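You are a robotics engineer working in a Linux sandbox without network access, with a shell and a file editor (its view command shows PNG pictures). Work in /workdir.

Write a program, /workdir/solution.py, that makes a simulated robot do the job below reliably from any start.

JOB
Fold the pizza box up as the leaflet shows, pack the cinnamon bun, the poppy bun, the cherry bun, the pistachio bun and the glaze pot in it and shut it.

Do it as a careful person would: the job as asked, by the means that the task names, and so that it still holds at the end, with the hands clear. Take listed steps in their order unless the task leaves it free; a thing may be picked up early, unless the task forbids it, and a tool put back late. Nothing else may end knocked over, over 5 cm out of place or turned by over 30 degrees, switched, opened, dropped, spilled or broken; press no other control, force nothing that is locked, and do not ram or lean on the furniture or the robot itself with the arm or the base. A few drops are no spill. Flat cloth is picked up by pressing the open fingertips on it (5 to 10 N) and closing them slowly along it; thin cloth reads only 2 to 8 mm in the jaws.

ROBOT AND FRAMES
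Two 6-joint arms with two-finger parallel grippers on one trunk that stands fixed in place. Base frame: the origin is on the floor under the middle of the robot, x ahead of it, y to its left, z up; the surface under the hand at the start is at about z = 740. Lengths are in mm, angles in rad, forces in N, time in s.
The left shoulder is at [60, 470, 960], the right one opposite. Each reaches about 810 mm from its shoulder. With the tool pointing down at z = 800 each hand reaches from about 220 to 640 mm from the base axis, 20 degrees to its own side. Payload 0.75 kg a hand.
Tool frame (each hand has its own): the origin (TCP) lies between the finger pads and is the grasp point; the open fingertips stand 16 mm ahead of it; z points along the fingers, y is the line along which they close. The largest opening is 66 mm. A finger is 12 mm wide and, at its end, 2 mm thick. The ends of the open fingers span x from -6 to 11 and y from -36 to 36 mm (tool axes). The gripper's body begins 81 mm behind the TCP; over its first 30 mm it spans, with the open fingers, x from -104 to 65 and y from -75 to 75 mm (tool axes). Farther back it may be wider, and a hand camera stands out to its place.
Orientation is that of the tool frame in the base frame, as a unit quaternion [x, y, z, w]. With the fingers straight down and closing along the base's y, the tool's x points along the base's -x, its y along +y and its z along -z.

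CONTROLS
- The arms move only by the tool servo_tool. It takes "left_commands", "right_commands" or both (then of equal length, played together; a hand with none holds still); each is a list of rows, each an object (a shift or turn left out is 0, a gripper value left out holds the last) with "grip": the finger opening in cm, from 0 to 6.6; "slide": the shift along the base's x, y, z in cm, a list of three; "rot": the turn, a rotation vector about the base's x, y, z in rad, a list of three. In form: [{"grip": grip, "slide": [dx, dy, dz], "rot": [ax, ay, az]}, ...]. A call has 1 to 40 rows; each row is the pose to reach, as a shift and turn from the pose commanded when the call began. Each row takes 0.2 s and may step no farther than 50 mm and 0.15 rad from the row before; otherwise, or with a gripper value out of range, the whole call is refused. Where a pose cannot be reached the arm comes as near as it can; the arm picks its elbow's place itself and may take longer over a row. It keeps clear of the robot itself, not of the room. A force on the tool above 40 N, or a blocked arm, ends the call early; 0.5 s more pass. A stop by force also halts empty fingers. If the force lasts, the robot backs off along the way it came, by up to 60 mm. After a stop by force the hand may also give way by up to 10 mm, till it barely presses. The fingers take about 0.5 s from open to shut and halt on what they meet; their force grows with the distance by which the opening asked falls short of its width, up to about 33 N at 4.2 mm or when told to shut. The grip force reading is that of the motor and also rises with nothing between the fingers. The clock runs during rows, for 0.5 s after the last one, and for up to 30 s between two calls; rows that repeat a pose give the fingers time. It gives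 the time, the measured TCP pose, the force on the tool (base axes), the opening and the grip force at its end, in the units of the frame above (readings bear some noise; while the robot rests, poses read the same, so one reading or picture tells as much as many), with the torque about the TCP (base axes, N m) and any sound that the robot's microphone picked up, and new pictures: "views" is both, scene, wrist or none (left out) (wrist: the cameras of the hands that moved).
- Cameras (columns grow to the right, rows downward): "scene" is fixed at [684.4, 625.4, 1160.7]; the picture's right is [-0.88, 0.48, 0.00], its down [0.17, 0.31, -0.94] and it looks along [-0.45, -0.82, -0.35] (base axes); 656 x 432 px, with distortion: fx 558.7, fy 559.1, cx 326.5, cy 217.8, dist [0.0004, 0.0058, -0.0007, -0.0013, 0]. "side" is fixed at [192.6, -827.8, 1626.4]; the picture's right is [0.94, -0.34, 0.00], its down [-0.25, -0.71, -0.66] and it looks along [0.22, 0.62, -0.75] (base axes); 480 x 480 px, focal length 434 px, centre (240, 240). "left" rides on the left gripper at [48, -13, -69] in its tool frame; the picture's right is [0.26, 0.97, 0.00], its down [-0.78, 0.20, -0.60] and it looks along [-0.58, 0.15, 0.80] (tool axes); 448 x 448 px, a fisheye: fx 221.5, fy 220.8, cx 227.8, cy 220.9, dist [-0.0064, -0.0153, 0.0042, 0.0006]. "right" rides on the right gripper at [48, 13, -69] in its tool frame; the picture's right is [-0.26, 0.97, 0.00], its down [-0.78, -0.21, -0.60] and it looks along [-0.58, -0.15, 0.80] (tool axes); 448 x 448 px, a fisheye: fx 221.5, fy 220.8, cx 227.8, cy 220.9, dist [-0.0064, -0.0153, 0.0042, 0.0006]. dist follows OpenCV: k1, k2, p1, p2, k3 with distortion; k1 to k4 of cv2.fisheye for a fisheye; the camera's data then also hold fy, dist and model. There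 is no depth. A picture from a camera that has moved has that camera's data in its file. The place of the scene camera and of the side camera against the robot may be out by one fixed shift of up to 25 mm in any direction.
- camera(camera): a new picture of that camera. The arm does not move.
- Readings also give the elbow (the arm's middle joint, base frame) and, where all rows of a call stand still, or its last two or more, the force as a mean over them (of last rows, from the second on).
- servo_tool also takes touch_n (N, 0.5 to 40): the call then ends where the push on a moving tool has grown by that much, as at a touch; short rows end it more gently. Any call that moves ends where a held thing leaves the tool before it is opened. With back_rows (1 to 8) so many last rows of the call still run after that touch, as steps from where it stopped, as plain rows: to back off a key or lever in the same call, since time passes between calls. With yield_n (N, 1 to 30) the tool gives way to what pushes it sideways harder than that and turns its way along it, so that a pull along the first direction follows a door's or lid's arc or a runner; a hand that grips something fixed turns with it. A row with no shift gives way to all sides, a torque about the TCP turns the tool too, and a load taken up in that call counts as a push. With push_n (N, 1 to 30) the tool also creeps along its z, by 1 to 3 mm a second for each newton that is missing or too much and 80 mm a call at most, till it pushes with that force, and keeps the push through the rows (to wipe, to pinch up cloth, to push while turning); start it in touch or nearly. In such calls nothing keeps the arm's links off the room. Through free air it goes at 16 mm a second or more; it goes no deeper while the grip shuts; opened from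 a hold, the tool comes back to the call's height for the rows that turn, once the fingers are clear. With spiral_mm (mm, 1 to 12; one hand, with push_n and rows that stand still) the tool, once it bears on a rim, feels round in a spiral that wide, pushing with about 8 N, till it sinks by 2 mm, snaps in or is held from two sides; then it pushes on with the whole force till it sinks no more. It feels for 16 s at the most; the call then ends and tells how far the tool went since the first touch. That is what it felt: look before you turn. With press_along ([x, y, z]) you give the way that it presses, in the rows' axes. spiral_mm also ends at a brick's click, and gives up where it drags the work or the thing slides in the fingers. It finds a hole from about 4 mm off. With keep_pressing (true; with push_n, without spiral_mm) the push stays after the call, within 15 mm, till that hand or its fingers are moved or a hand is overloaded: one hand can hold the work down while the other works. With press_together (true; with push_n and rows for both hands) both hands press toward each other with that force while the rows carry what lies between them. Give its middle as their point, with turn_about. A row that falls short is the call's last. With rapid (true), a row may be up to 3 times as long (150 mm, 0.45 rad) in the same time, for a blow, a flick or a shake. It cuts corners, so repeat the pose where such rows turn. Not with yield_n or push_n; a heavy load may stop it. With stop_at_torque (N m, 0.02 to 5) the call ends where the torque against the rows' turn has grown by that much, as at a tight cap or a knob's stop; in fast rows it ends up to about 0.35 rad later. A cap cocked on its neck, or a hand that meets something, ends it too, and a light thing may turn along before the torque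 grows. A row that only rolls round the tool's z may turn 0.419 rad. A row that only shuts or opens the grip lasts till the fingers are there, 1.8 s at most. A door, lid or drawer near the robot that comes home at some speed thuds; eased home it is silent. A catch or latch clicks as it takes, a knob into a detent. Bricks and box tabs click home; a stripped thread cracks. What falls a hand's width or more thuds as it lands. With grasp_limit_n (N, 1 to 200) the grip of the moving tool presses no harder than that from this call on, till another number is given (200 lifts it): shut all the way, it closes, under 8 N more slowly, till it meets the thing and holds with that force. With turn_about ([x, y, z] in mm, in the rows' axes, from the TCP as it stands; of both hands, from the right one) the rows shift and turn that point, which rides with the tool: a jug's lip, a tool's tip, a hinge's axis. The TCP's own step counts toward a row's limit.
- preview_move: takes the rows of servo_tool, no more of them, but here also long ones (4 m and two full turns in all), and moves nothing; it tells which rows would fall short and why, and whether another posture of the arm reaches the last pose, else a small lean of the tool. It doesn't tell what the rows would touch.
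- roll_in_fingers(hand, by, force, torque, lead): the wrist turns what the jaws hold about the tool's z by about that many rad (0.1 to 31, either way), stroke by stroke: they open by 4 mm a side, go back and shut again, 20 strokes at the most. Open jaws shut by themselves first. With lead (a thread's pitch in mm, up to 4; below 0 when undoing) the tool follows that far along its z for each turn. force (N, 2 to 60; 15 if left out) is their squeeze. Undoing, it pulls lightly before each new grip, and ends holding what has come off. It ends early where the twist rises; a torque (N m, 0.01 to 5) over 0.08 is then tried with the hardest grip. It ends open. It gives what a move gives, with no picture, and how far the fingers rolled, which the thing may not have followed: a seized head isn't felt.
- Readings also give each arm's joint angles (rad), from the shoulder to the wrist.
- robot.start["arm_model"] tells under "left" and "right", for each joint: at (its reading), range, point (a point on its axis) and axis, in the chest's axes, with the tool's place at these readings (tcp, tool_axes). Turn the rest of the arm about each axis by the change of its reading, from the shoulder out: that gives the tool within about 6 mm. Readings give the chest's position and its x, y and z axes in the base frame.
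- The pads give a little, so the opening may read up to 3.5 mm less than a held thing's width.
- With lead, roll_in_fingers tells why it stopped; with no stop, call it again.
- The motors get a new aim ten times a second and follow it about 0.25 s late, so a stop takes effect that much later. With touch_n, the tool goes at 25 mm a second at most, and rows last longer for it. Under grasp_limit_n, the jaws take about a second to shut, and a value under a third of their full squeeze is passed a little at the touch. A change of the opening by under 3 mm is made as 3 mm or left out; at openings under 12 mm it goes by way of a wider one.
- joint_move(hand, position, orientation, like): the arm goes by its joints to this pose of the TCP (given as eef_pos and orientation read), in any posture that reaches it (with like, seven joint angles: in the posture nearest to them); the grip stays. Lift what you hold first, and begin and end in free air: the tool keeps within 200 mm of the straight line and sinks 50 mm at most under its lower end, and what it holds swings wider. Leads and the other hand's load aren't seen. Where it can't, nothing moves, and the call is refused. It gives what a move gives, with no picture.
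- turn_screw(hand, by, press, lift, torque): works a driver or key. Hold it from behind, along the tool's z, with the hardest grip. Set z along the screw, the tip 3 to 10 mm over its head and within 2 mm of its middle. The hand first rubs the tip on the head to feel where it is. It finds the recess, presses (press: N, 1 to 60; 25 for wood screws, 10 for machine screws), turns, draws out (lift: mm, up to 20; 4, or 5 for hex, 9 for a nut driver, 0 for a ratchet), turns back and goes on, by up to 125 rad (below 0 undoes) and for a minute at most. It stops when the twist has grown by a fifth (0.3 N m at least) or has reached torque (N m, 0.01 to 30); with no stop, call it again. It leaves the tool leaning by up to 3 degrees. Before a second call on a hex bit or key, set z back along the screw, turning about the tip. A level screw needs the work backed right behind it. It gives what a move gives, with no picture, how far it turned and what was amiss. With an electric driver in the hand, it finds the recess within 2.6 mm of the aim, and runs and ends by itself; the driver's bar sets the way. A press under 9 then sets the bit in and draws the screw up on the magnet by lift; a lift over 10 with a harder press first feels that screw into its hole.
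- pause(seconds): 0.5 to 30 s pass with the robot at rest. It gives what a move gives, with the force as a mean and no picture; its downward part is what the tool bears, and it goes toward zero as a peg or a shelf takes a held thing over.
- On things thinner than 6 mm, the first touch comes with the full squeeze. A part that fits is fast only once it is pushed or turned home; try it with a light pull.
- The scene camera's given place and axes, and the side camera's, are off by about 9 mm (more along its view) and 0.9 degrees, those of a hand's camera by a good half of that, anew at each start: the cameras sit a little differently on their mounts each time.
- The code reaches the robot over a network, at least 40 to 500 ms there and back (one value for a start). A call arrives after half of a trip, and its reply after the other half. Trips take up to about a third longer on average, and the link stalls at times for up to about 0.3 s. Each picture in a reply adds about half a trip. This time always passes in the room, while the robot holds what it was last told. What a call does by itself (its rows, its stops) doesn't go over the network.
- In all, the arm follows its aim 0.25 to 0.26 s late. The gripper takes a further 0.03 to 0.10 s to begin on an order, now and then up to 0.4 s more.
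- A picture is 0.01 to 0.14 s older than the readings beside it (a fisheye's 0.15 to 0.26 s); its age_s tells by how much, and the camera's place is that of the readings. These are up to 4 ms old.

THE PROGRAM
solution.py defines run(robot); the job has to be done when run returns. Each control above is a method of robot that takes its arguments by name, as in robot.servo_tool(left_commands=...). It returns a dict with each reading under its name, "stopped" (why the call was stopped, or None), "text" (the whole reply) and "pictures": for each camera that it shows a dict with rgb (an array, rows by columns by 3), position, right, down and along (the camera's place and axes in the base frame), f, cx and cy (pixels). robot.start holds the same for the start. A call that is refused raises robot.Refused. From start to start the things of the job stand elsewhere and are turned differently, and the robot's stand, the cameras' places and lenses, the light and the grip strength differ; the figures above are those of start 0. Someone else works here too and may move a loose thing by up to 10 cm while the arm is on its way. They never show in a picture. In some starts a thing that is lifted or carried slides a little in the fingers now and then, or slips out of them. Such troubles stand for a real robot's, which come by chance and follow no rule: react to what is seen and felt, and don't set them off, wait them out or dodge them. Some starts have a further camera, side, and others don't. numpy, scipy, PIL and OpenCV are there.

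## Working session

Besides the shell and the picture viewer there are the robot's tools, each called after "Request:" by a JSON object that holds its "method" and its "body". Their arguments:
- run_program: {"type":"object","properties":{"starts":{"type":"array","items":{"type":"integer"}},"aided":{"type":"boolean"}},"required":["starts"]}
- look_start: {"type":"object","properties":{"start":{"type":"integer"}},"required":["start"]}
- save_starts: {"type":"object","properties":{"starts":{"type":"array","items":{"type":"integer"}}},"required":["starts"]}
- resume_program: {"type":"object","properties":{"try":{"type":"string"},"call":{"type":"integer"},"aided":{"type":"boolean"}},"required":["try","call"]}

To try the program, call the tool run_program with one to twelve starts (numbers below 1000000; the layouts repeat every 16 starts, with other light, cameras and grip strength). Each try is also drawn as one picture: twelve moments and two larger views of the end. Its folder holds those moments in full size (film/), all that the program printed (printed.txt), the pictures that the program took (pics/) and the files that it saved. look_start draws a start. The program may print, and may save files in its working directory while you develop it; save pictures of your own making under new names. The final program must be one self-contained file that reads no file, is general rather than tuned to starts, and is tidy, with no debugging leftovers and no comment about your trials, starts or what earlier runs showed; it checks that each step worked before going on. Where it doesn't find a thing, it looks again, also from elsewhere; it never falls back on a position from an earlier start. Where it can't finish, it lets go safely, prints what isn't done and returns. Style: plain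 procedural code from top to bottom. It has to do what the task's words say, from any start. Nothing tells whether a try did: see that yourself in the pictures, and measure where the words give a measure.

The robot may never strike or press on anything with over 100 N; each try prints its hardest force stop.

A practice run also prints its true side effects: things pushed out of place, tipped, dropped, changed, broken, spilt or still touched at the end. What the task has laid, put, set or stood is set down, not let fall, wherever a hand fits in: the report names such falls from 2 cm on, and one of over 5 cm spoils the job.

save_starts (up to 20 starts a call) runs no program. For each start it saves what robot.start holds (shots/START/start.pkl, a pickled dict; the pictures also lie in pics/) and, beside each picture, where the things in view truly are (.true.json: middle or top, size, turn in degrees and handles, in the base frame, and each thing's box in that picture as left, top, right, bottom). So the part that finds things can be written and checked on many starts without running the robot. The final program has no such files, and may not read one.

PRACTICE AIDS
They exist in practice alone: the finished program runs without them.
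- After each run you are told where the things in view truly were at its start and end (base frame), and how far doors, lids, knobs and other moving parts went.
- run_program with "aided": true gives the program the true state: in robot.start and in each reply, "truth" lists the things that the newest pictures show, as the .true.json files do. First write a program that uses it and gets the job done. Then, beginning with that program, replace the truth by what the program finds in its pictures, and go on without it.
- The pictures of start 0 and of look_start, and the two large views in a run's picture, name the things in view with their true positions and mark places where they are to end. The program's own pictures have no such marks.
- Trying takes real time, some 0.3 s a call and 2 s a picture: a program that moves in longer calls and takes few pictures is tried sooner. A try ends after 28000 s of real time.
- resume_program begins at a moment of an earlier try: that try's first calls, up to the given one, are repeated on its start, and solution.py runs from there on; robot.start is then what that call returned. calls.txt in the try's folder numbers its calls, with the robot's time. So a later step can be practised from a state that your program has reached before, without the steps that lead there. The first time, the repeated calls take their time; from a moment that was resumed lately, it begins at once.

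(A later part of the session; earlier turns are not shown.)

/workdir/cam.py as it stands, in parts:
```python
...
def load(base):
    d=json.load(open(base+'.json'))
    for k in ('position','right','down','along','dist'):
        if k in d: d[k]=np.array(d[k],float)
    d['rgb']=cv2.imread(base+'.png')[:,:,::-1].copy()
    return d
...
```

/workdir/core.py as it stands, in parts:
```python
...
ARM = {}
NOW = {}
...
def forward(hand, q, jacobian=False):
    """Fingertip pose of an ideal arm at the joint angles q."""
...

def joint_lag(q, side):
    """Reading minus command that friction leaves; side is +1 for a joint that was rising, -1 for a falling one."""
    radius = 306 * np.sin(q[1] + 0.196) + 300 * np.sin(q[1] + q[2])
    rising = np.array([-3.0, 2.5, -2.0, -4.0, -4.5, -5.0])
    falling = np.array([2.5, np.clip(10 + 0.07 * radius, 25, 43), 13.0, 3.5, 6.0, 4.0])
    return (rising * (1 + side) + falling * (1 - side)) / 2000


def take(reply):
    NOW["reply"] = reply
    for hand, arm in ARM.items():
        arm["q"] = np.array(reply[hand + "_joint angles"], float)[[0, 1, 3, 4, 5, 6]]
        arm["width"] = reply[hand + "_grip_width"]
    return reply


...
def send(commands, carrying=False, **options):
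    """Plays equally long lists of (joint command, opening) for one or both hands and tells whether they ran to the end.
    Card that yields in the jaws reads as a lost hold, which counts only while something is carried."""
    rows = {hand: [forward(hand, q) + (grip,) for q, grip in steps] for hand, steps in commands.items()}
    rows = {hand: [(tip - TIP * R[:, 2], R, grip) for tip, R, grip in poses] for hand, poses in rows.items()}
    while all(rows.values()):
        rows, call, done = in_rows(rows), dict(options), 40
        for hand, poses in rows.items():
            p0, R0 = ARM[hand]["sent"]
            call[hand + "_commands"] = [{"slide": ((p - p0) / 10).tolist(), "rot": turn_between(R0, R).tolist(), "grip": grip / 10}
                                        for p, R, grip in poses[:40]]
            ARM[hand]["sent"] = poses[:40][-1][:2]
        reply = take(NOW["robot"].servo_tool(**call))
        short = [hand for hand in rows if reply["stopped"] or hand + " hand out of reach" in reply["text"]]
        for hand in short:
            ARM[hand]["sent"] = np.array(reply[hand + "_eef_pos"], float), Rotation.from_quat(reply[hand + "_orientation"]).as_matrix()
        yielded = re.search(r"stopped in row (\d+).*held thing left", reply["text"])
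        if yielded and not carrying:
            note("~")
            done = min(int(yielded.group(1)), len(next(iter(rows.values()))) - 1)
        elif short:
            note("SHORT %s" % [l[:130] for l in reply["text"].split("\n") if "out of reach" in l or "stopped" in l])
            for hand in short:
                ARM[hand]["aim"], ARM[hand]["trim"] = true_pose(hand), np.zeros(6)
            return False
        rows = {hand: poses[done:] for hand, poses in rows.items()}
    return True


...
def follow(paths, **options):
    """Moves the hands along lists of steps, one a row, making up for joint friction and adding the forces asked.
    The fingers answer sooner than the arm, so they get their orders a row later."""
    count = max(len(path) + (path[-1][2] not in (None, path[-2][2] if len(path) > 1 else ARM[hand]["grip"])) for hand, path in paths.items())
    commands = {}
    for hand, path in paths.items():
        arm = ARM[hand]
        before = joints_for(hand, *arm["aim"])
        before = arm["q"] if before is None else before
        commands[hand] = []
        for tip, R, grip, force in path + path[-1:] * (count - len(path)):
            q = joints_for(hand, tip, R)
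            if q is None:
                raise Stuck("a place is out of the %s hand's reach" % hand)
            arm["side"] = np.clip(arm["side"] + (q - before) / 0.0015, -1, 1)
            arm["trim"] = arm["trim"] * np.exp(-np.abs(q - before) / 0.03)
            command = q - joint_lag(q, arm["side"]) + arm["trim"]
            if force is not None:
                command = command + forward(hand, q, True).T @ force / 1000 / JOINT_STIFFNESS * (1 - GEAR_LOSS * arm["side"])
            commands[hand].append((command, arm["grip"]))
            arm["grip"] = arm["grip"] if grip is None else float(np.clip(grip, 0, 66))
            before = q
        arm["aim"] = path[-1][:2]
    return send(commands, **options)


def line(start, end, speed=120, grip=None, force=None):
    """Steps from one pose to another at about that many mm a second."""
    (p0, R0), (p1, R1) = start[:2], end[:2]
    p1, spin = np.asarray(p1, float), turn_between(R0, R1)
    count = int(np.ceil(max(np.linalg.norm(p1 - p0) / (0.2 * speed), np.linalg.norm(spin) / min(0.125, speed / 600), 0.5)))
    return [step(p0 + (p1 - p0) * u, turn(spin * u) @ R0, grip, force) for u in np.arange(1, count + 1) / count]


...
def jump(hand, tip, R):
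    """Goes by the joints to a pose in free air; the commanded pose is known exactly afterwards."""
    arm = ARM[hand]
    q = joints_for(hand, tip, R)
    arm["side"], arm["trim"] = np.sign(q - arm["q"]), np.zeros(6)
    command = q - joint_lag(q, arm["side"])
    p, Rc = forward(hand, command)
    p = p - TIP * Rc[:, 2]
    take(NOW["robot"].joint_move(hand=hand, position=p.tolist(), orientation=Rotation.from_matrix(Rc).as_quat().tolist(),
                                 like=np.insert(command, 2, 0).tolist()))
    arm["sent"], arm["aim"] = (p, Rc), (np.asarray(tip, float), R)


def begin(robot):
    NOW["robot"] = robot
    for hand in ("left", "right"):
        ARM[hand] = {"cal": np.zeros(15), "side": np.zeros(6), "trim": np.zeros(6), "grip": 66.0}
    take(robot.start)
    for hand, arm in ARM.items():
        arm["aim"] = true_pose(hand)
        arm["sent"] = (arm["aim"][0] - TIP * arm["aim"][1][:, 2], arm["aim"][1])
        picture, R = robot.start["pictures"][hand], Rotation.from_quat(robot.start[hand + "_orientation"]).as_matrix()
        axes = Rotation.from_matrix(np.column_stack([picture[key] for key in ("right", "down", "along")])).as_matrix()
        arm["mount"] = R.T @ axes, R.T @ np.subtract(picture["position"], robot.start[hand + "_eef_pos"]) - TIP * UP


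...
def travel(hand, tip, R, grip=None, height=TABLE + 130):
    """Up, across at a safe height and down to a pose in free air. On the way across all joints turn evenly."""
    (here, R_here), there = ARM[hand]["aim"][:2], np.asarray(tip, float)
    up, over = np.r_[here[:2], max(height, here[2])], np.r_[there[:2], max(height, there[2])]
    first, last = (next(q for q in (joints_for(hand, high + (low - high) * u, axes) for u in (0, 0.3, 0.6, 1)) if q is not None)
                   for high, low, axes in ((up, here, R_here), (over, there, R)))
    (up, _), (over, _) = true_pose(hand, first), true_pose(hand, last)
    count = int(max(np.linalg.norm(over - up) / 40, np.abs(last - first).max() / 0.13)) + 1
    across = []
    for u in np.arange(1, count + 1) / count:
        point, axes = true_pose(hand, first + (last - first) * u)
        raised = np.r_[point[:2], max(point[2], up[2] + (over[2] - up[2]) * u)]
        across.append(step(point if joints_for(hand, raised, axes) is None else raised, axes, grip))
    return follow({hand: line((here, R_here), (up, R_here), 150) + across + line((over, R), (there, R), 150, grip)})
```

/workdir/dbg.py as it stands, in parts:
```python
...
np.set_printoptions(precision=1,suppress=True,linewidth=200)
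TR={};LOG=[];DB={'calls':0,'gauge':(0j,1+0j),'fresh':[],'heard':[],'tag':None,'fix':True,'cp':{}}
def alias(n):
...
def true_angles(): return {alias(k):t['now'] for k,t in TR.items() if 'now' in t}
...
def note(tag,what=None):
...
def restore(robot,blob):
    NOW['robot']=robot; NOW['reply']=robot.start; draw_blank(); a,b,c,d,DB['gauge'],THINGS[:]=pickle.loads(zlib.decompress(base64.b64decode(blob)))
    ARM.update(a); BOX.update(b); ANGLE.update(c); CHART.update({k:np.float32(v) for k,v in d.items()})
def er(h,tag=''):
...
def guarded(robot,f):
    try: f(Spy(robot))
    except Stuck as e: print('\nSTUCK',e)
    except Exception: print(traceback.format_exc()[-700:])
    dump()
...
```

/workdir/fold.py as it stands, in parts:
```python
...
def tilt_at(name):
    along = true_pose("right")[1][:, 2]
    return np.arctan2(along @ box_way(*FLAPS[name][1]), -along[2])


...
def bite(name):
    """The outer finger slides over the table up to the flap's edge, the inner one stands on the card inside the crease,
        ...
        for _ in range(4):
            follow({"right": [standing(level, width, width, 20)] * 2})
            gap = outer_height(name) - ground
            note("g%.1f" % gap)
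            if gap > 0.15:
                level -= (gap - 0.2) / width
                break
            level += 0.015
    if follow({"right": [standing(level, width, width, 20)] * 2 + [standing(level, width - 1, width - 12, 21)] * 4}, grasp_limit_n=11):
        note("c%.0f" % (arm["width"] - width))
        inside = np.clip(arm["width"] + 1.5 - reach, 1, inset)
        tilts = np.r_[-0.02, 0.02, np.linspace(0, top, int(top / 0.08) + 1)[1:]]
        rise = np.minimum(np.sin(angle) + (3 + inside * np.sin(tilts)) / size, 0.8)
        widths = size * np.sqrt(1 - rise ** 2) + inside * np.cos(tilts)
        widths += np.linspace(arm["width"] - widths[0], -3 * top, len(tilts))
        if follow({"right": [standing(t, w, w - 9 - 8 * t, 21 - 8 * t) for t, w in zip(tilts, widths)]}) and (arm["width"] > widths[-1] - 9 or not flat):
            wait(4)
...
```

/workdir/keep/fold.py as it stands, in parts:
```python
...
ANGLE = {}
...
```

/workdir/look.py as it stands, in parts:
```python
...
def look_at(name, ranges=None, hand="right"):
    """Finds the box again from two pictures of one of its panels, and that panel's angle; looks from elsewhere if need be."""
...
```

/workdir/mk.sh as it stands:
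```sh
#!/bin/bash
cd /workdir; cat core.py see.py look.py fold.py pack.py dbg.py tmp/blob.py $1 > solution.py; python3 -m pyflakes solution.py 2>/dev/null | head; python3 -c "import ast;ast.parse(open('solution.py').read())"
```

```bash
cd /workdir; cat pack.py; cat off.py; cat res.py
```

```text
THINGS = []
BUN, POT = 27.5, 21.5
SLOTS = [(39.0 * sx, 1 + 39.0 * sy) for sy in (1, -1) for sx in (-1, 1)] + [(0.0, 1.0)]


def hand_points(width):
    """Points all over the outside of a hand, in tool axes from its fingertips."""
    fingers = [(x, s * (width / 2 + y), -d) for d in range(0, 81, 5) for s in (1, -1)
               for x in np.linspace(-1.5 - 0.49 * d, 8.5 + 0.2 * d, 3) for y in (0, 2 + 0.364 * d)]
    rail = [(x, y, -89) for x in (-20, 20) for y in range(-77, 78, 7)]
    camera = [(x, y, -84) for x in range(40, 65, 6) for y in (-30, 0, 30)]
    back = [(x, y, -110) for x in range(-106, -40, 6) for y in (-25, 25)]
    return np.array(fingers + rail + camera + back, float)


def clearance(points, things):
    """How far points keep from the box's walls, its lid's flaps and round things."""
    x, y, z = ((points - BOX["at"]) @ rot_z(BOX["yaw"])).T
    walls = np.maximum(np.abs(np.maximum(np.abs(x) - 91.5, np.abs(y - 1) - 92)) - 2, z - 56)
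    front = np.max([np.abs(x) - 93, np.abs(y + 93) - 5, z - 57], axis=0)
    lid = np.max([np.abs(x) - 90, 156 - y, y - 336, z - 47], axis=0)
    others = []
    for thing in things:
        aside, up = np.linalg.norm(points[:, :2] - thing["foot"][:2], axis=1) - thing["radius"], points[:, 2] - thing["foot"][2] - 29
        others.append(np.max([aside, up, 0.7 * (aside + up + 7 * (thing["radius"] == BUN))], axis=0))
    return np.min([walls, front, lid] + others)


def round_grasp(foot, radius, heading, lean):
    """The pose in which the pads meet a round thing a little over its middle."""
    R = tool_axes(-UP, (np.cos(heading), np.sin(heading), 0)) @ rot_y(lean)
    return foot + (16 if radius == BUN else 20) * UP + R @ [-3.5, 0, 8], R


def rate_grasps(thing, foot, width):
    """For each hand and lean, how well the best heading suits a thing that stands there, and that heading."""
    body, rated = hand_points(width), {}
    others = [other for other in THINGS if other is not thing]
    for lean in (0.0, -0.15, 0.15, -0.3, 0.3, -0.42, 0.42):
        headings = BOX["yaw"] + np.radians(np.arange(0, 360, 15))
        poses = [round_grasp(foot, thing["radius"], heading, lean) for heading in headings]
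        room = [min(clearance(tip + body @ R.T, others) + 2, 8) / 80 for tip, R in poses]
        for hand in ARM:
            rates = [min(free, leeway(hand, [(tip, R), (tip + 75 * UP, R)])) for free, (tip, R) in zip(room, poses)]
            rates = [rate - 0.003 * abs(joints_for(hand, *pose)[5]) if rate > -1 else rate for rate, pose in zip(rates, poses)]
            rated[hand, lean] = max(zip(rates, headings))
    return rated


def best_carry(pick, place):
    """The rating, hand, lean and two headings of the best way from one rated place to another."""
    return max((min(pick[key][0], place[key][0]) - 0.02 * abs(key[1]),) + key + (pick[key][1], place[key][1]) for key in pick)


def next_carry(thing, goal, spots):
    """Where to set a thing down next and how: at its goal, or else at a spot from which the other hand can take it there."""
    pick, place = rate_grasps(thing, thing["foot"], OPEN), rate_grasps(thing, goal, 2 * thing["radius"] + 5)
    ways = [(best_carry(pick, place)[0] + 0.02, tuple(goal), best_carry(pick, place))]
    for spot in spots if ways[0][0] < 0.04 else []:
        if all(other is thing or np.linalg.norm(other["foot"][:2] - spot[:2]) > other["radius"] + thing["radius"] + 12 for other in THINGS):
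            there = rate_grasps(thing, spot, OPEN)
            ways.append((min(best_carry(pick, there)[0], best_carry(there, place)[0]), tuple(spot), best_carry(pick, there)))
    return max(ways)


def carry(thing, foot, hand, lean, pick_heading, place_heading):
    arm, radius = ARM[hand], thing["radius"]
    tip, R = round_grasp(thing["foot"], radius, pick_heading, lean)
    travel(hand, tip + 50 * UP, R, OPEN, TABLE + 90)
    settle(hand)
    move(hand, tip, speed=60)
    follow({hand: [step(tip, R, 46 if radius == BUN else 0)] * 9}, grasp_limit_n=200 if radius == BUN else 8)
    note("w%.1f g%.1f" % (arm["width"], NOW["reply"][hand + "_gripper_force"]))
    lifted = tip + (TABLE + 66 - thing["foot"][2]) * UP
    goal, R_goal = round_grasp(foot, radius, place_heading, lean)
    over = np.r_[goal[:2], lifted[2]]
    ok = follow({hand: line((tip, R), (lifted, R), 70) + line((lifted, R), (over, R_goal), 110)}, carrying=True)
    settle(hand)
    note("w%.1f" % arm["width"])
    move(hand, goal + 8 * UP, speed=60)
    move(hand, goal - 0.5 * UP, speed=20, hold=1)
    follow({hand: [step(*arm["aim"], min(2 * radius + 6, OPEN))] * 4})
    move(hand, over, speed=90)


def lid_point(back, lid, s, d):
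    """The point s mm along the lid and d mm off its inner face, at these angles of the back wall and the lid."""
    total = back + lid
    return on_box(0, 96.5 + 53.2 * np.cos(back) + s * np.cos(total) - d * np.sin(total),
                  1.5 + 53.2 * np.sin(back) + s * np.sin(total) + d * np.cos(total))


def hold_front():
    arm = ARM["left"]
    hold = flap_hold("front wall", [(0, -3, 100, 0), (0, -3, 36, 0)], "left")[0]
    travel("left", *flap_step(hold, 0, -3.4, 75, 0)[:2], 30, TABLE + 110)
    settle("left")
    follow({"left": line(arm["aim"], flap_step(hold, 0, -3.4, 37, 0), 60) + [flap_step(hold, 0, -3.4, 37, 0, 0)] * 5
            + [flap_step(hold, 0, -3.4, 37, 0, 0, 5)] * 2}, grasp_limit_n=200)
    return hold


def lift_lid():
    """Takes a wing lightly between the fingers, so that it can turn there, and swings lid and back wall up."""
    def plan(side):
        inward, path = ANGLE["right wing" if side > 0 else "left wing"] - np.pi / 2, []
        for back in np.radians(np.arange(0, 73, 4)):
            tilt = 0.28 * back
            across = box_way(side * np.cos(inward), -np.sin(inward) * np.sin(back), np.sin(inward) * np.cos(back))
            along = box_way(0, np.sin(tilt), -np.cos(tilt))
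            R = tool_axes(along - across * (along @ across), across)
            R = R if R[:, 0] @ box_way(0, 1) > 0 else R @ rot_z(np.pi)
            path.append(step(lid_point(back, 0, 115, 32) + box_way(side * (87 - 32 * np.sin(inward)), 0) + R @ [-3.5, 0, 8], R, 0))
        return leeway("right", path), path
    path = max((plan(side) for side in (1, -1)), key=lambda rated: rated[0])[1]
    come_down(path[0], 30, 35)
    follow({"right": path[:1] * 7 + path}, grasp_limit_n=8)
    note('lift', 'lid')
    wait(5)
    follow({"right": path[::-1][:10]})
    move("right", ARM["right"]["aim"][0], grip=25, hold=3)
    move("right", ARM["right"]["aim"][0] + 75 * UP)
    note('let go', 'lid')


def lid_push(total, gap=0.0, press=0.0):
    """The closed fingers stand against the outside of the lid; back wall and lid make that angle together.
    While the lid is steep they push low on it, or the box would tip."""
    degrees = np.degrees(total)
    tilt = np.radians(np.interp(degrees, (30, 100, 180), (45, 38, 15)))
    R = tool_axes(box_way(0, -np.sin(tilt), -np.cos(tilt)), box_way(1, 0))
    R = R if R[:, 0] @ box_way(0, -1) > 0 else R @ rot_z(np.pi)
    back, way = min(total, np.pi / 2), max(total, np.pi / 2 - tilt + 0.19)
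    inset = np.interp(degrees, (85, 112, 150, 180), (20, 85, 85, 60))
    point = lid_point(back, total - back, 183.7, -1.5 - gap) - inset * box_way(0, np.cos(way), np.sin(way))
    corner = np.interp(total + tilt, np.radians((170, 190)), (8.5, -1.5))
    return step(point - corner * R[:, 0], R, 0, -press * UP)


def shut_lid(hold):
    def shoehorn(u, out=0.0):
        width = 11 + 5.5 * u
        return flap_step(hold, -0.55 * u, 1.8 + 0.52 * out, 44 - 3 * u + 0.85 * out, -width / 2, width)
    start = ANGLE["back wall"] + ANGLE["lid"]
    tip, R = lid_push(start, 10)[:2]
    behind = tip + box_way(0, 45, 0)
    travel("right", behind, R, 0, behind[2] + 90)
    move("right", tip, speed=60)
    note('under', 'lid')
    follow({"right": [lid_push(t) for t in np.linspace(start, np.radians(118), 34)]})
    note('118', 'lid')
    follow({"left": [flap_step(hold, 0, -3.4, 37, 0)] * 2 + [flap_step(hold, 0, -3.4, 37, 0, 11)] * 3 + [shoehorn(u) for u in np.linspace(0, 1, 8)] + [shoehorn(1)] * 2})
    note('horn', 'lid')
    for a, b in ((118, 135), (135, 145), (145, 155), (155, 163), (163, 172)):
        follow({"right": [lid_push(t) for t in np.radians(np.linspace(a, b, 7)[1:])]})
        note(str(b), 'lid')
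    follow({"right": [lid_push(np.radians(172), press=5)] * 3})
    note('172', 'lid')
    follow({"left": [shoehorn(1, out) for out in (0.1, 5, 10, 20, 35, 50)]})
    note('out', 'lid')
    follow({"right": [lid_push(t, press=5) for t in np.radians(np.linspace(172, 180, 6))]})
    note('180', 'lid')
    follow({"right": [lid_push(np.pi, press=10)] * 3})
    note('press', 'lid')
    wait(6)
    move("right", ARM["right"]["aim"][0] + 30 * UP, speed=30)
    note('off', 'lid')
    move("right", ARM["right"]["aim"][0] + 150 * UP, speed=80); wait(20)
    note('off', 'lid')
# offline helpers
import sys,pickle,time,glob,json; sys.path.insert(0,"/workdir")
exec(open('/workdir/core.py').read()); exec(open('/workdir/see.py').read()); exec(open('/workdir/look.py').read())
from mont import mont
np.set_printoptions(precision=1,suppress=True,linewidth=200)
def debug(*a,**k): print(*a,**k)
draw_blank()
def mount_of(h,pos,quat,pic):
    R=Rotation.from_quat(quat).as_matrix(); u,s,v=np.linalg.svd(np.column_stack([pic['right'],pic['down'],pic['along']]))
    return R.T@u@v, R.T@(np.array(pic['position'])-pos)-TIP*UP
def overlay(view,scale=2,names=None):
    im=cv2.resize(view['lens']['rgb'][:,:,::-1],None,fx=scale,fy=scale,interpolation=cv2.INTER_CUBIC).copy()
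    fr=cv2.resize(view['free'],None,fx=scale,fy=scale); im[fr<.5]=im[fr<.5]//2+np.array([60,0,0],np.uint8)
    idx,face,at,n,bare=visible_marks(view); r=agreement([view])
    for a,b,k in zip(at,bare,r):
        cv2.circle(im,tuple(np.round(((a+.5)*scale-.5)*8).astype(int)),10,((0,255,0) if b else (255,255,0)) if k>.4 else ((0,0,255) if b else (255,0,255)),-1,cv2.LINE_AA,3)
    return im
def load_log(run):
    L=pickle.load(open(sorted(glob.glob('/workdir/runs/%s*/log.pkl'%run))[0],'rb'))
    for a in L:
        a['pic']['rgb']=cv2.imdecode(a['pic']['png'],-1); ARM[a['hand']]={'cal':a['cal'].copy(),'mount':a['mount']}
    return L
def view_of(a): return as_view(a['hand'],a['q'],a['pic'])
def alias(n):
    n=n[10:]
    return 'flap' if 'flap' in n else n.replace('lid wing','wing')
def true_box(T,fresh=None):
    b=T['pizza box']; c=complex(*b['centre'][:2]); r=np.exp(1j*np.radians(b['yaw']))*9000
    for k,v in {'right side':91.5,'left side':-91.5,'front wall':-96.5j,'back wall':96.5j}.items():
        if 'pizza box '+k in T and (fresh is None or 'pizza box '+k in fresh): r+=(complex(*T['pizza box '+k]['pivot'][:2])-c)*np.conj(v)
    return np.array([c.real,c.imag,TABLE]),np.angle(r)%(2*np.pi)
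def chart_im():
    im=np.dstack([np.clip(CHART['inside']*2+60*(CHART['inside']>0),0,255),np.clip(CHART['clear']*2,0,255)*(CHART['inside']>0),255*(CHART['clear']<0)]).astype(np.uint8).copy()
    for p in mark_points(np.arange(len(BLANK['panel'])),np.zeros(len(BLANK['panel']))): cv2.circle(im,tuple(((p-GROUND[0,0])[:2]/4).astype(int)),0,(0,0,0))
    return im
# res.py run tag : prints call number, writes tmp/blob.py
import sys,glob,pickle,base64
cp=pickle.load(open(sorted(glob.glob('runs/%s*/cp.pkl'%sys.argv[1]))[0],'rb'))
print({k:v[0] for k,v in cp.items()})
open('tmp/blob.py','w').write('BLOB=%r\n'%base64.b64encode(cp[sys.argv[2]][1]).decode())
```

```bash
cd /workdir; cat tmp/r.py; ls -t tmp | head -30; ls runs | tail -12; cat pr.sh; cat runs/060_start13/printed.txt
```

```text
def go(robot):
    begin(robot); draw_blank(); D=[]; rng=np.random.default_rng(int(robot.start['right_eef_pos'][0]))
    for h in ARM: jump(h,*true_pose(h))
    park('left')
    for h,N in (('right',70),('left',30)):
        k=0; s=1 if h=='left' else -1
        while k<N:
            p=np.array([rng.uniform(210,580),s*rng.uniform(0,620),rng.uniform(810,870)]); a=rng.uniform(0,6.3)
            R=tool_axes([*rng.uniform(-.7,.7,2)*(k%2),-1],(np.cos(a),np.sin(a),0))
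            if leeway(h,[(p,R),(p+60*UP,R)])<.05 or (p+HAND_POINTS@R.T)[:,2].min()<820 or (p+HAND_POINTS@R.T)[:,0].max()>600 or abs(joints_for(h,p,R)[5]-ARM[h]['q'][5])>1.5: continue
            k+=1; travel(h,p,R,height=0)
            for j in range(2):
                cp,cR=ARM[h]['sent']; D.append((h,inverse(h,cp+TIP*cR[:,2],cR),ARM[h]['q'].copy(),ARM[h]['side'].copy(),joints_for(h,*ARM[h]['aim']),j))
                if j==0: move(h,p+rng.uniform(-1,1,3)*[15,15,20],speed=50,hold=1)
        park(h)
    pickle.dump(D,open('fr.pkl','wb'))
def run(robot): guarded(robot,go)
t6.py
a.png
blob.py
r.py
full.py
t5.py
t4.py
t3.py
t2.py
truth16.pkl
t.py
grid.py
fold_old.py
top.py
b.png
CAL.pkl
calib.pkl
k.py
055_start3
056_start3
057_start3
058_start3
059_start13
059_start6
060_start13
061_start13
062_start13
063_start13
063_start22
063_start3
#!/bin/bash
# pr.sh [n] : head of the newest printed.txt, leaving out what run_program's tail shows
f=$(ls -d /workdir/runs/* | tail -1)/printed.txt; head -c -${1:-1950} $f | cut -c1-170
34 49 46 49 45 47 41 48 45 47 51 45 30 51 50 
cal [ 0.1  0.3 -0.2 -1.9 -0.4 -3.1] [-0.1  0.5 -0.  -0.6  3.1  2. ] [-0.5  0.1 -1. ] [0.2 0.2 0.4 0.1 0.1 0.1] gauge [ 5.  -3.7] -0.5 
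CP sides call 56 t=110 box 383,-117 y145 
|rs 0(0) f49 e-0.1,-0.4,-0.1 g-0.0 g1.3 c-1 t-15=10 
|rs 10(10) f48 e-0.2,-0.7,0.0 c-0 t-5=58 
|rs 32(31) f47 e-0.1,-0.3,0.0 r2.2=88 o=141 
|rs 84(83) f47 e0.2,-0.1,-0.0 
|ls 0(0) f45 e-0.6,0.0,-0.1 [room 55>40 to 384,-150 y180] 
| f54 e0.3,-0.5,0.1 g0.1 g0.8 c-1 t-15=8 
|ls 8(8) f55 e0.4,-0.8,-0.1 c-1 t-6=54 
|ls 30(28) f54 e0.1,-0.0,0.2 r2.2=88 o=141 
|ls 81(83) f47 e-2.5,-0.2,-0.0 
CP ears call 185 t=374 box 355,-154 y182 
|rfe -1(-1) f47 e1.1,-0.1,-0.0 e143/84 
|rfe 85(84) f50 e-1.2,0.1,0.1 
|lfe -3(-1) f50 e-0.1,0.3,-0.0 e141/85 
|lfe 84(83) f46 e-0.2,0.6,0.3 
|lbe -2(-1) f47 e-0.1,0.6,0.0 e144/84 
|lbe 84(85) f54 e-0.9,0.6,0.1 
|rbe 3(-1) f50 e-1.3,-0.1,0.1 e147/83 
|rbe 86(86) f53 e-1.5,0.3,0.2 
CP V call 288 t=540 box 359,-155 y183 
|wt 1(-0) f50 e-1.5,0.1,0.2 g-0.2 g1.1 c-1 t-15=2 
|wt 2(2) f51 e-1.2,0.1,0.2 g-0.5 g0.9 c-1 t-9=35 
|wt 8(8) f51 e-2.0,-0.3,0.2 c-1 t-10=55 
|wt 19(20) f52 e-1.3,-0.0,0.4 c-1 t-13=70 
|wt 34(33) f52 e-0.7,-0.0,-0.0 r1.9=81 o=130 
|wt 46(75) f51 e-1.2,-0.5,0.1 FIX wt 46>75 
|fw 8(0) f52 e-1.7,-0.5,0.1 FIX fw 8>0 g0.4 c-1 t-5=34 
|fw 13(15) f51 e-1.9,0.8,0.2 c-1 t-6=59 
|fw 23(32) f48 e-1.6,0.6,0.1 FIX fw 23>32 
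CP roll call 424 t=833 box 374,-266 y186 [room -80>42 to 330,-156 y180] 
| f51 e-0.8,1.4,0.1 28 53 19 24 20 18 50 25 9 27 49 24 21 26 46 52 35 47 23 16 25 57 56 59 
cal [-0.4 -0.2  0.2  3.6 -0.3 -1. ] [10.8  3.6 -0.9 -4.3 -0.3  5.5] [ 0.  -0.5 -0. ] [0.3 0.3 0.4 0.2 0.2 0.1] 
|fw 28(31) f51 e-1.9,0.7,0.4 
CP roll2 call 517 t=1004 box 327,-159 y181 53/11/73 90/11/73 89/11/74 88/15/98 91/19/109 90/24/114 90/28/116 SHORT ['stopped in row 2 (left hand): the force on the tool passed its limit at 40 N (the readings are from after the stop); the commanded'] w9.290/57/121 [] 
| f24 e-2.6,6.3,-0.6 FIXBOX FIX fw 90>52 FIX wt 90>30 
CP wings call 551 t=1073 box 331,-165 y182 
|f 2(0) f53 e-0.8,1.3,-0.1 g0.4 c-12 t-14=0 
|f 3(0) f53 e-0.3,0.9,0.0 g0.5 c-12 t-14=0 
|f 2(0) f55 e-0.5,0.7,-0.0 g0.2 c-12 t-15=0 
|f 2(0) f53 e-0.6,1.1,0.1 g0.5 c-12 t-13=0 
|f 2(0) f54 e-0.9,1.2,-0.0 g0.8 c-12 t-13=0 
|f 2(0) f55 e-0.5,0.6,0.0 g0.9 c-12 t-15=0 
|f 2(0) f55 e-0.4,0.9,0.1 g0.4 c-12 t-15=0 
|f 2(0) f55 e-0.8,0.9,0.0 g0.5 c-12 t-12=0 
|f 3(0) f54 e-0.9,0.7,-0.0 g0.6 c-12 t-14=0 
|f 3(0) f55 e-0.5,0.7,0.0 g0.4 c-12 t-14=0 
|f 3(0) f55 e-0.6,1.0,0.1 g-0.1 g0.2 c-12 t-14=0 
|f 2(0) f55 e-0.5,0.9,-0.0 g0.6 c-12 t-14=0 
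|f 2(0) f55 e-0.6,0.8,-0.0 g0.4 c-12 t-14=0 
|f 3(0) f55 e-0.6,0.7,-0.1 g0.5 c-12 t-14=0 
STUCK the flap does not stay up
```

```bash
cd /workdir; cat tmp/t6.py; cp core.py keep/core_063.py; cp fold.py keep/fold_063.py; cp look.py keep/look_063.py; cp see.py keep/see_063.py; cp pack.py keep/pack_063.py; cat runs/061_start13/printed.txt | head -40; cat runs/062_start13/printed.txt | head -40
```

```text
exec(open('/workdir/off.py').read())
np.set_printoptions(precision=2)
A=[]
for run,sl in (('13',slice(0,200)),('3',slice(0,184)),('22',slice(141,200))):
    D=pickle.load(open('runs/063_start%s/fr.pkl'%run,'rb')); A+=[d+(run,) for d in D[sl]]
    for i in {'3':(186,187,188,190),'22':(0,1,2,4)}.get(run,()): p,R=forward(D[i][0],D[i][2]); print(run,i,p.round(),R[:,2],R[:,0],D[i][2])
def feats(q,h):
    J=forward(h,q,True); R=forward(h,q)[1]; g=-J[2]
    return 306*np.sin(q[1]+.196)+300*np.sin(q[1]+q[2]), g
for j in range(6):
    for sd in (1,-1):
        d=[a for a in A if a[3][j]*sd>.99]; y=np.array([(a[2]-a[1])[j]*1000 for a in d])
        X=np.array([[1,feats(a[2],a[0])[0],feats(a[2],a[0])[1][j]] for a in d])
        for cols in ([0],[0,1],[0,2],[0,1,2]):
            if j in (0,5) and 2 in cols: continue
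            r=least_squares(lambda c:X[:,cols]@c-y,np.zeros(len(cols)),loss='soft_l1',f_scale=2); print('j%d %+d'%(j,sd) if cols==[0] else '',(r.x*np.array([1,100,100])[cols]),'%.1f'%r.fun.std(),end=' ')
        print([ '%.1f'%np.mean([e for e,a in zip(r.fun,d) if a[6]==k]) for k in ('13','3','22')])
cent call last):
  File "solution.py", line 1229, in guarded
    try: f(Spy(robot))
         ~^^^^^^^^^^^^
  File "solution.py", line 1244, in go
    restore(robot,BLOB); look_at('flap'); print(ARM['right']['cal'][:6]*57,ARM['right']['cal'][6:12]); DB['dg']='flap'; bite('flap')
    ~~~~~~~^^^^^^^^^^^^
  File "solution.py", line 1224, in restore
    begin(robot); draw_blank(); a,b,c,d,DB['gauge'],THINGS[:]=pickle.loads(zlib.decompress(base64.b64decode(blob)))
    ~~~~~^^^^^^^
  File "solution.py", line 245, in begin
    picture, R = robot.start["pictures"][hand], Rotation.from_quat(robot.start[hand + "_orientation"]).as_matrix()
                 ~~~~~~~~~~~~~~~~~~~~~~~^^^^^^
KeyError: 'left'


|f 2(0) f50 e-0.7,0.9,-0.1 [ 0.1  0.3 -0.2 -1.9 -0.4 -3. ] [-0.1  0.5 -0.  -0.6  3.1  2. ]

 tl-111 in -10.9,36.4 out 45.7,30.1 w57.0 g0 F0,5 a0.0 
 tl-104 in -10.7,27.1 out 46.0,21.2 w57.0 g0 F1,4 a0.0 
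 tl-106 in -9.7,24.3 out 46.9,18.3 w57.0 g0 F1,4 a0.0 
 tl-103 in -8.1,21.5 out 48.6,15.7 w57.0 g0 F1,3 a0.0 
 tl-118 in -11.6,12.0 out 45.0,5.3 w57.0 g0 F-1,5 a0.0 
 tl-112 in -26.5,11.8 out 30.2,5.5 w57.0 g0 F1,1 a0.0 
 tl-67 in -25.9,9.8 out 30.9,6.0 w57.0 g0 F2,2 a0.0 g0.5 
 tl-73 in -21.8,9.6 out 23.0,6.3 w45.0 g0 F1,3 a0.0 c-12 
 tl543 in -21.9,17.2 out 3.8,32.7 w30.0 g0 F3,3 a0.0 t-14=0 
 tl-18 in -25.1,15.9 out 40.9,14.7 w66.0 g0 F-2,4 a0.0 
 tl-23 in -26.3,87.2 out 39.6,85.7 w66.0 g0 F1,-7 a0.0 
```

```bash
cd /workdir; python3 tmp/t6.py 2>&1 | tail -12
```

```text
j0 +1 [-2.75] 2.9  [-4.19  0.35] 2.9 ['0.8', '-1.2', '-0.1']
j0 -1 [2.7] 3.4  [ 2.78 -0.02] 3.4 ['0.3', '0.0', '-0.3']
j1 +1 [3.38] 4.7  [-7.14  2.54] 4.0  [-5.83  2.21] 4.1  [-7.23  2.27  0.3 ] 4.0 ['-0.1', '0.1', '-0.3']
j1 -1 [34.4] 9.7  [3.89 8.73] 4.9  [6.05 8.15] 5.2  [3.43 5.71 3.21] 4.7 ['2.4', '-2.1', '-1.5']
j2 +1 [-2.67] 4.8  [-2.69  0.01] 4.8  [-3.77  0.48] 4.8  [-3.61 -0.07  0.52] 4.8 ['-0.6', '1.3', '-1.2']
j2 -1 [11.99] 6.9  [10.77  0.31] 6.8  [4.93 2.9 ] 6.8  [ 4.94 -0.    2.9 ] 6.8 ['-1.1', '0.1', '1.4']
j3 +1 [-3.04] 3.5  [ 0.48 -0.88] 3.4  [-2.7   3.61] 3.2  [-0.52 -0.56  3.12] 3.2 ['0.7', '-0.4', '-0.3']
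j3 -1 [1.63] 3.7  [1.46 0.04] 3.7  [0.93 5.32] 3.1  [ 1.43 -0.13  5.37] 3.1 ['0.6', '-1.0', '-0.2']
j4 +1 [-3.53] 5.3  [-2.52 -0.26] 5.3  [-2.99  1.76] 5.2  [-2.12 -0.22  1.75] 5.2 ['0.5', '-0.2', '0.8']
j4 -1 [4.03] 4.4  [3.01 0.27] 4.4  [4.03 0.08] 4.4  [ 3.    0.28 -0.03] 4.4 ['-0.3', '0.1', '0.7']
j5 +1 [-4.26] 4.8  [-4.38  0.03] 4.8 ['-0.1', '-0.1', '-0.6']
j5 -1 [2.15] 4.9  [ 2.34 -0.05] 4.9 ['-0.2', '0.2', '0.3']
```

```bash
cd /workdir; python3 - <<'E'
s=open('core.py').read()
a=s.index('def joint_lag'); b=s.index('def take(')
s=s[:a]+'''def joint_lag(hand, q, side):
    """Reading minus command that friction leaves; side is +1 for a joint that was rising, -1 for a falling one."""
    radius, lever = 306 * np.sin(q[1] + 0.196) + 300 * np.sin(q[1] + q[2]), -forward(hand, q, True)[2]
    rising = np.array([-2.7, 0.0254 * radius - 7.1, -2.7, 0.04 * lever[3] - 2.7, -3.5, -4.3])
    falling = np.array([2.7, 0.087 * radius + 3.9, 0.029 * lever[2] + 4.9, 0.05 * lever[3] + 1, 4.0, 2.2])
    return (rising * (1 + side) + falling * (1 - side)) / 2000


'''+s[b:]
s=s.replace('joint_lag(q, arm["side"])','joint_lag(hand, q, arm["side"])')
old=s[s.index('        short = [hand for hand in rows'):s.index('        yielded = re.search')]
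s=s.replace(old,'''        short = [hand for hand in ARM if reply["stopped"] or hand + " hand out of reach" in reply["text"]]
        for hand in short:
            ARM[hand]["sent"] = np.array(reply[hand + "_eef_pos"], float), Rotation.from_quat(reply[hand + "_orientation"]).as_matrix()
            ARM[hand]["unsure"] = True
''')
old=s[s.index('    take(NOW["robot"].joint_move'):s.index('def begin')]
s=s.replace(old,'''    try:
        take(NOW["robot"].joint_move(hand=hand, position=p.tolist(), orientation=Rotation.from_matrix(Rc).as_quat().tolist(),
                                     like=np.insert(command, 2, 0).tolist()))
    except NOW["robot"].Refused:
        note("REFUSED")
        return
    arm["sent"], arm["aim"], arm["unsure"] = (p, Rc), (np.asarray(tip, float), R), False


''')
s=s.replace('"trim": np.zeros(6), "grip": 66.0}','"trim": np.zeros(6), "grip": 66.0, "unsure": True}')
old=s[s.index('    return follow({hand: line((here, R_here), (up'):]
s=s.replace(old,'''    rise = line((here, R_here), (up, R_here), 150)
    if ARM[hand]["unsure"] and follow({hand: rise}):
        jump(hand, up, R_here)
        rise = []
    return follow({hand: rise + across + line((over, R), (there, R), 150, grip)})
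''')
open('core.py','w').write(s)
s=open('dbg.py').read()
s=s.replace("ARM.update(a);","ARM.update({h:{'unsure':False,**v} for h,v in a.items()});")
s=s.replace("TR={};LOG=[]","_pr=print\ndef print(*a,**k):\n    with open('notes.txt','a') as f: _pr(*a,**k,file=f)\nTR={};LOG=[]")
open('dbg.py','w').write(s)
E
grep -n "stopped" -r runs/058_start3/calls.txt | head -5; head -5 runs/060_start13/calls.txt; grep -c . runs/060_start13/calls.txt; grep -n "held thing" runs/*/printed.txt | head -3
```

```text
1 0.8 s joint_move
2 1.6 s joint_move
3 3.6 s servo_tool
4 7.1 s servo_tool
5 8.3 s pause
790
runs/013_start0/printed.txt:26:SHORT stopped in row 1 (right hand): the held thing left the tool; the commanded pose is now the measured one []
runs/014_start0/printed.txt:32:SHORT stopped in row 2 (right hand): the held thing left the tool; the commanded pose is now the measured one []
runs/014_start0/printed.txt:34:20 t=37  box [461, -174, 744] -176 t1 rs=41 ls=1 ['stops so far: 5, the hardest at 44 N', 'stopped in row 2 (right hand): the held thing left the tool; the commanded pose is now the measured one']
```

```bash
cd /workdir; python3 res.py 060 V; sed -i 's/\[standing(level, width - 1, width - 12, 21)\] \* 4}, grasp_limit_n=11)/[standing(level, width - 1, width - 12, 21)] * 4}, grasp_limit_n=NOW.get("sq", 11))/' fold.py
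cat > tmp/r.py <<'E'
def go(robot):
    restore(robot,BLOB); NOW['sq']=6
    global follow
    _f=follow
    def follow(paths,**k):
        p=paths.get('right')
        if p and len(p)>4 and p[0][3] is not None and p[0][3][2]<-19 and not k:
            for i in range(0,len(p),2):
                ok=_f({'right':p[i:i+2]}); A=true_angles(); print('(%.0f: %.0f/%.0f w%.0f g%.0f)'%(np.degrees(tilt_at('wall top')),A['wall top'],A['inner wall'],ARM['right']['width'],NOW['reply']['right_gripper_force']),end='')
            return ok
        return _f(paths,**k)
    for i in range(4):
        look_at('wall top'); A=true_angles(); print('%.0f/%.0f'%(A['wall top'],A['inner wall']),end=' ')
        if ANGLE['wall top']>.5: break
        bite('wall top')
def run(robot): guarded(robot,go)
E
./mk.sh tmp/r.py
```

```text
{'sides': 56, 'ears': 185, 'V': 288, 'roll': 424, 'roll2': 517, 'wings': 551}
```

Request:
{"method": "resume_program", "body": {"try": "060_start13", "call": 288, "aided": true}}

```text
start 13: the program ran to its end; ended at 735 s after 68 calls; force stops 0; side effects: none; picture: runs/064_start13/film.png
truly, at the start (base frame, mm): pizza box middle [379.0, -114.0, 741.0], turned 146.0 degrees; cinnamon bun middle [333.0, 192.0, 762.0]; pizza box inside top [378.0, -115.0, 743.0], turned 146.0 degrees; poppy bun middle [327.0, 281.0, 762.0]; cherry bun middle [423.0, 197.0, 762.0]; pistachio bun middle [416.0, 287.0, 762.0]; glaze pot middle [512.0, 203.0, 764.0], turned -86.0 degrees; dark serving board middle [420.0, 242.0, 745.0], turned -86.0 degrees; pizza box right side middle [281.0, -48.0, 741.0], turned to 0.0 degrees (shut 90.0, open 0.0); pizza box right front ear middle [350.0, 54.0, 741.0], turned to -0.0 degrees (shut 90.0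, open 0.0); pizza box front wall middle [448.0, -12.0, 741.0], turned to -0.0 degrees (shut 90.0, open 0.0); pizza box right back ear middle [212.0, -149.0, 741.0], turned to 0.0 degrees (shut 90.0, open 0.0); pizza box wall top middle [465.0, 13.0, 741.0], turned to -0.0 degrees (shut 90.0, open 0.0); dark trug handle middle [675.0, 490.0, 748.0], turned -90.0 degrees; pizza box inner wall middle [481.0, 37.0, 741.0], turned to -0.0 degrees (shut 90.0, open 0.0); pizza box back wall middle [310.0, -216.0, 741.0], turned to -0.0 degrees (shut 90.0, open 0.0)
truly, at the end (base frame, mm): pizza box middle [359.0, -194.0, 742.0], turned -176.0 degrees; cinnamon bun middle [333.0, 192.0, 762.0]; pizza box inside top [359.0, -196.0, 743.0], turned -176.0 degrees; poppy bun middle [327.0, 281.0, 762.0]; cherry bun middle [423.0, 197.0, 762.0]; pistachio bun middle [416.0, 287.0, 762.0]; glaze pot middle [512.0, 203.0, 764.0], turned -86.0 degrees; pizza box inner wall middle [347.0, -19.0, 761.0], turned to 1.0 degrees (shut 90.0, open 0.0); pizza box right front ear middle [286.0, -102.0, 772.0], turned to 83.2 degrees (shut 90.0, open 0.0); pizza box wall top middle [349.0, -42.0, 744.0], turned to 35.6 degrees (shut 90.0, open 0.0); pizza box front wall middle [351.0, -71.0, 742.0], turned to -0.0 degrees (shut 90.0, open 0.0); pizza box left front ear middle [419.0, -93.0, 772.0], turned to 81.8 degrees (shut 90.0, open 0.0); pizza box right side middle [264.0, -201.0, 768.0], turned to 81.9 degrees (shut 90.0, open 0.0); pizza box left side middle [454.0, -188.0, 768.0], turned to 82.1 degrees (shut 90.0, open 0.0); dark serving board middle [420.0, 242.0, 745.0], turned -86.0 degrees; pizza box right back ear middle [299.0, -294.0, 772.0], turned to 85.4 degrees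 (shut 90.0, open 0.0)
truly, parts that move: pizza box right side turns from 90 (shut) to 0 (open) degrees: 0 at the start, 0 to 141.3 on the way, 81.9 at the end; pizza box right front ear turns from 90 (shut) to 0 (open) degrees: -0 at the start, -11 to 143.3 on the way, 83.2 at the end; pizza box front wall turns from 90 (shut) to 0 (open) degrees: -0 at the start, -0.1 to 0.4 on the way, -0 at the end; pizza box right back ear turns from 90 (shut) to 0 (open) degrees: 0 at the start, -11.2 to 146.7 on the way, 85.4 at the end; pizza box wall top turns from 90 (shut) to 0 (open) degrees: -0 at the start, -0 to 66.6 on the way, 35.6 at the end; pizza box inner wall turns from 90 (shut) to 0 (open) degrees: -0 at the start, -1.1 to 14.6 on the way, 1 at the end; pizza box back wall turns from 90 (shut) to 0 (open) degrees: -0 at the start, -0 to 0.1 on the way, 0 at the end; pizza box left side turns from 90 (shut) to 0 (open) degrees: -0 at the start, -0 to 141 on the way, 82.1 at the end
```

```bash
cd /workdir; cat runs/064*/notes.txt
```

```text
|wt 1(-0) f50 e-1.0,-0.0,0.1 -0/-0 g0.6 c-1 (1: 3/2 w65 g6)(9: 8/7 w65 g5)(19: 13/12 w64 g7)(28: 22/15 w63 g3)(33: 27/14 w62 g4)t-0=40 
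|wt 11(10) f52 e-1.1,0.6,0.2 11/-1 c-1 (1: 14/1 w65 g5)(9: 20/6 w64 g3)(19: 27/10 w63 g5)(28: 36/13 w62 g4)(38: 46/13 w58 g4)(48: 52/10 w53 g3)t-4=61 
|wt 24(25) f55 e-1.2,-0.6,0.1 26/-0 c1 (1: 29/1 w65 g5)(9: 37/4 w63 g4)(19: 47/8 w60 g5)(29: 58/11 w56 g4)(38: 60/8 w47 g7)(48: 66/11 w46 g6)t-3=77 
|wt 36(36) f56 e-0.9,-0.5,0.2 36/1 
```

```bash
cd /workdir; python3 - <<'E'
import pickle,numpy as np
T=pickle.load(open('tmp/truth16.pkl','rb'))
for s in range(16):
    t=T[s]; 
    if not isinstance(t,dict): t={a['name']:a for a in t}
    print(s,' '.join('%s(%d,%d%s)'%(k[:14].replace('dark serving b','BOARD'),*v['centre'][:2],',%d'%v.get('yaw',0) if 'board' in k else '') for k,v in t.items() if not k.startswith('pizza box') and 'bun' not in k and 'pot' not in k))
print(t['cinnamon bun'])
E
```

```text
0 BOARD(394,148,-68)
1 BOARD(430,149,-92)
2 BOARD(486,205,-93)
3 BOARD(418,150,-90)
4 BOARD(474,202,-87)
5 BOARD(508,238,-78)
6 BOARD(498,106,-71)
7 BOARD(467,126,-87)
8 
9 BOARD(498,159,-98)
10 BOARD(448,73,-94)
11 BOARD(407,181,-82) dark trug hand(675,440)
12 BOARD(491,182,-71)
13 BOARD(420,242,-86) dark trug hand(675,490)
14 
15 BOARD(436,147,-88)
{'name': 'cinnamon bun', 'centre': [348.0, 98.0, 762.0], 'corners': [[322.0, 92.0, 760.0], [357.0, 72.0, 761.0], [374.0, 106.0, 761.0], [340.0, 124.0, 761.0]], 'top_z': 778.0, 'box': [188, 108, 222, 140]}
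```

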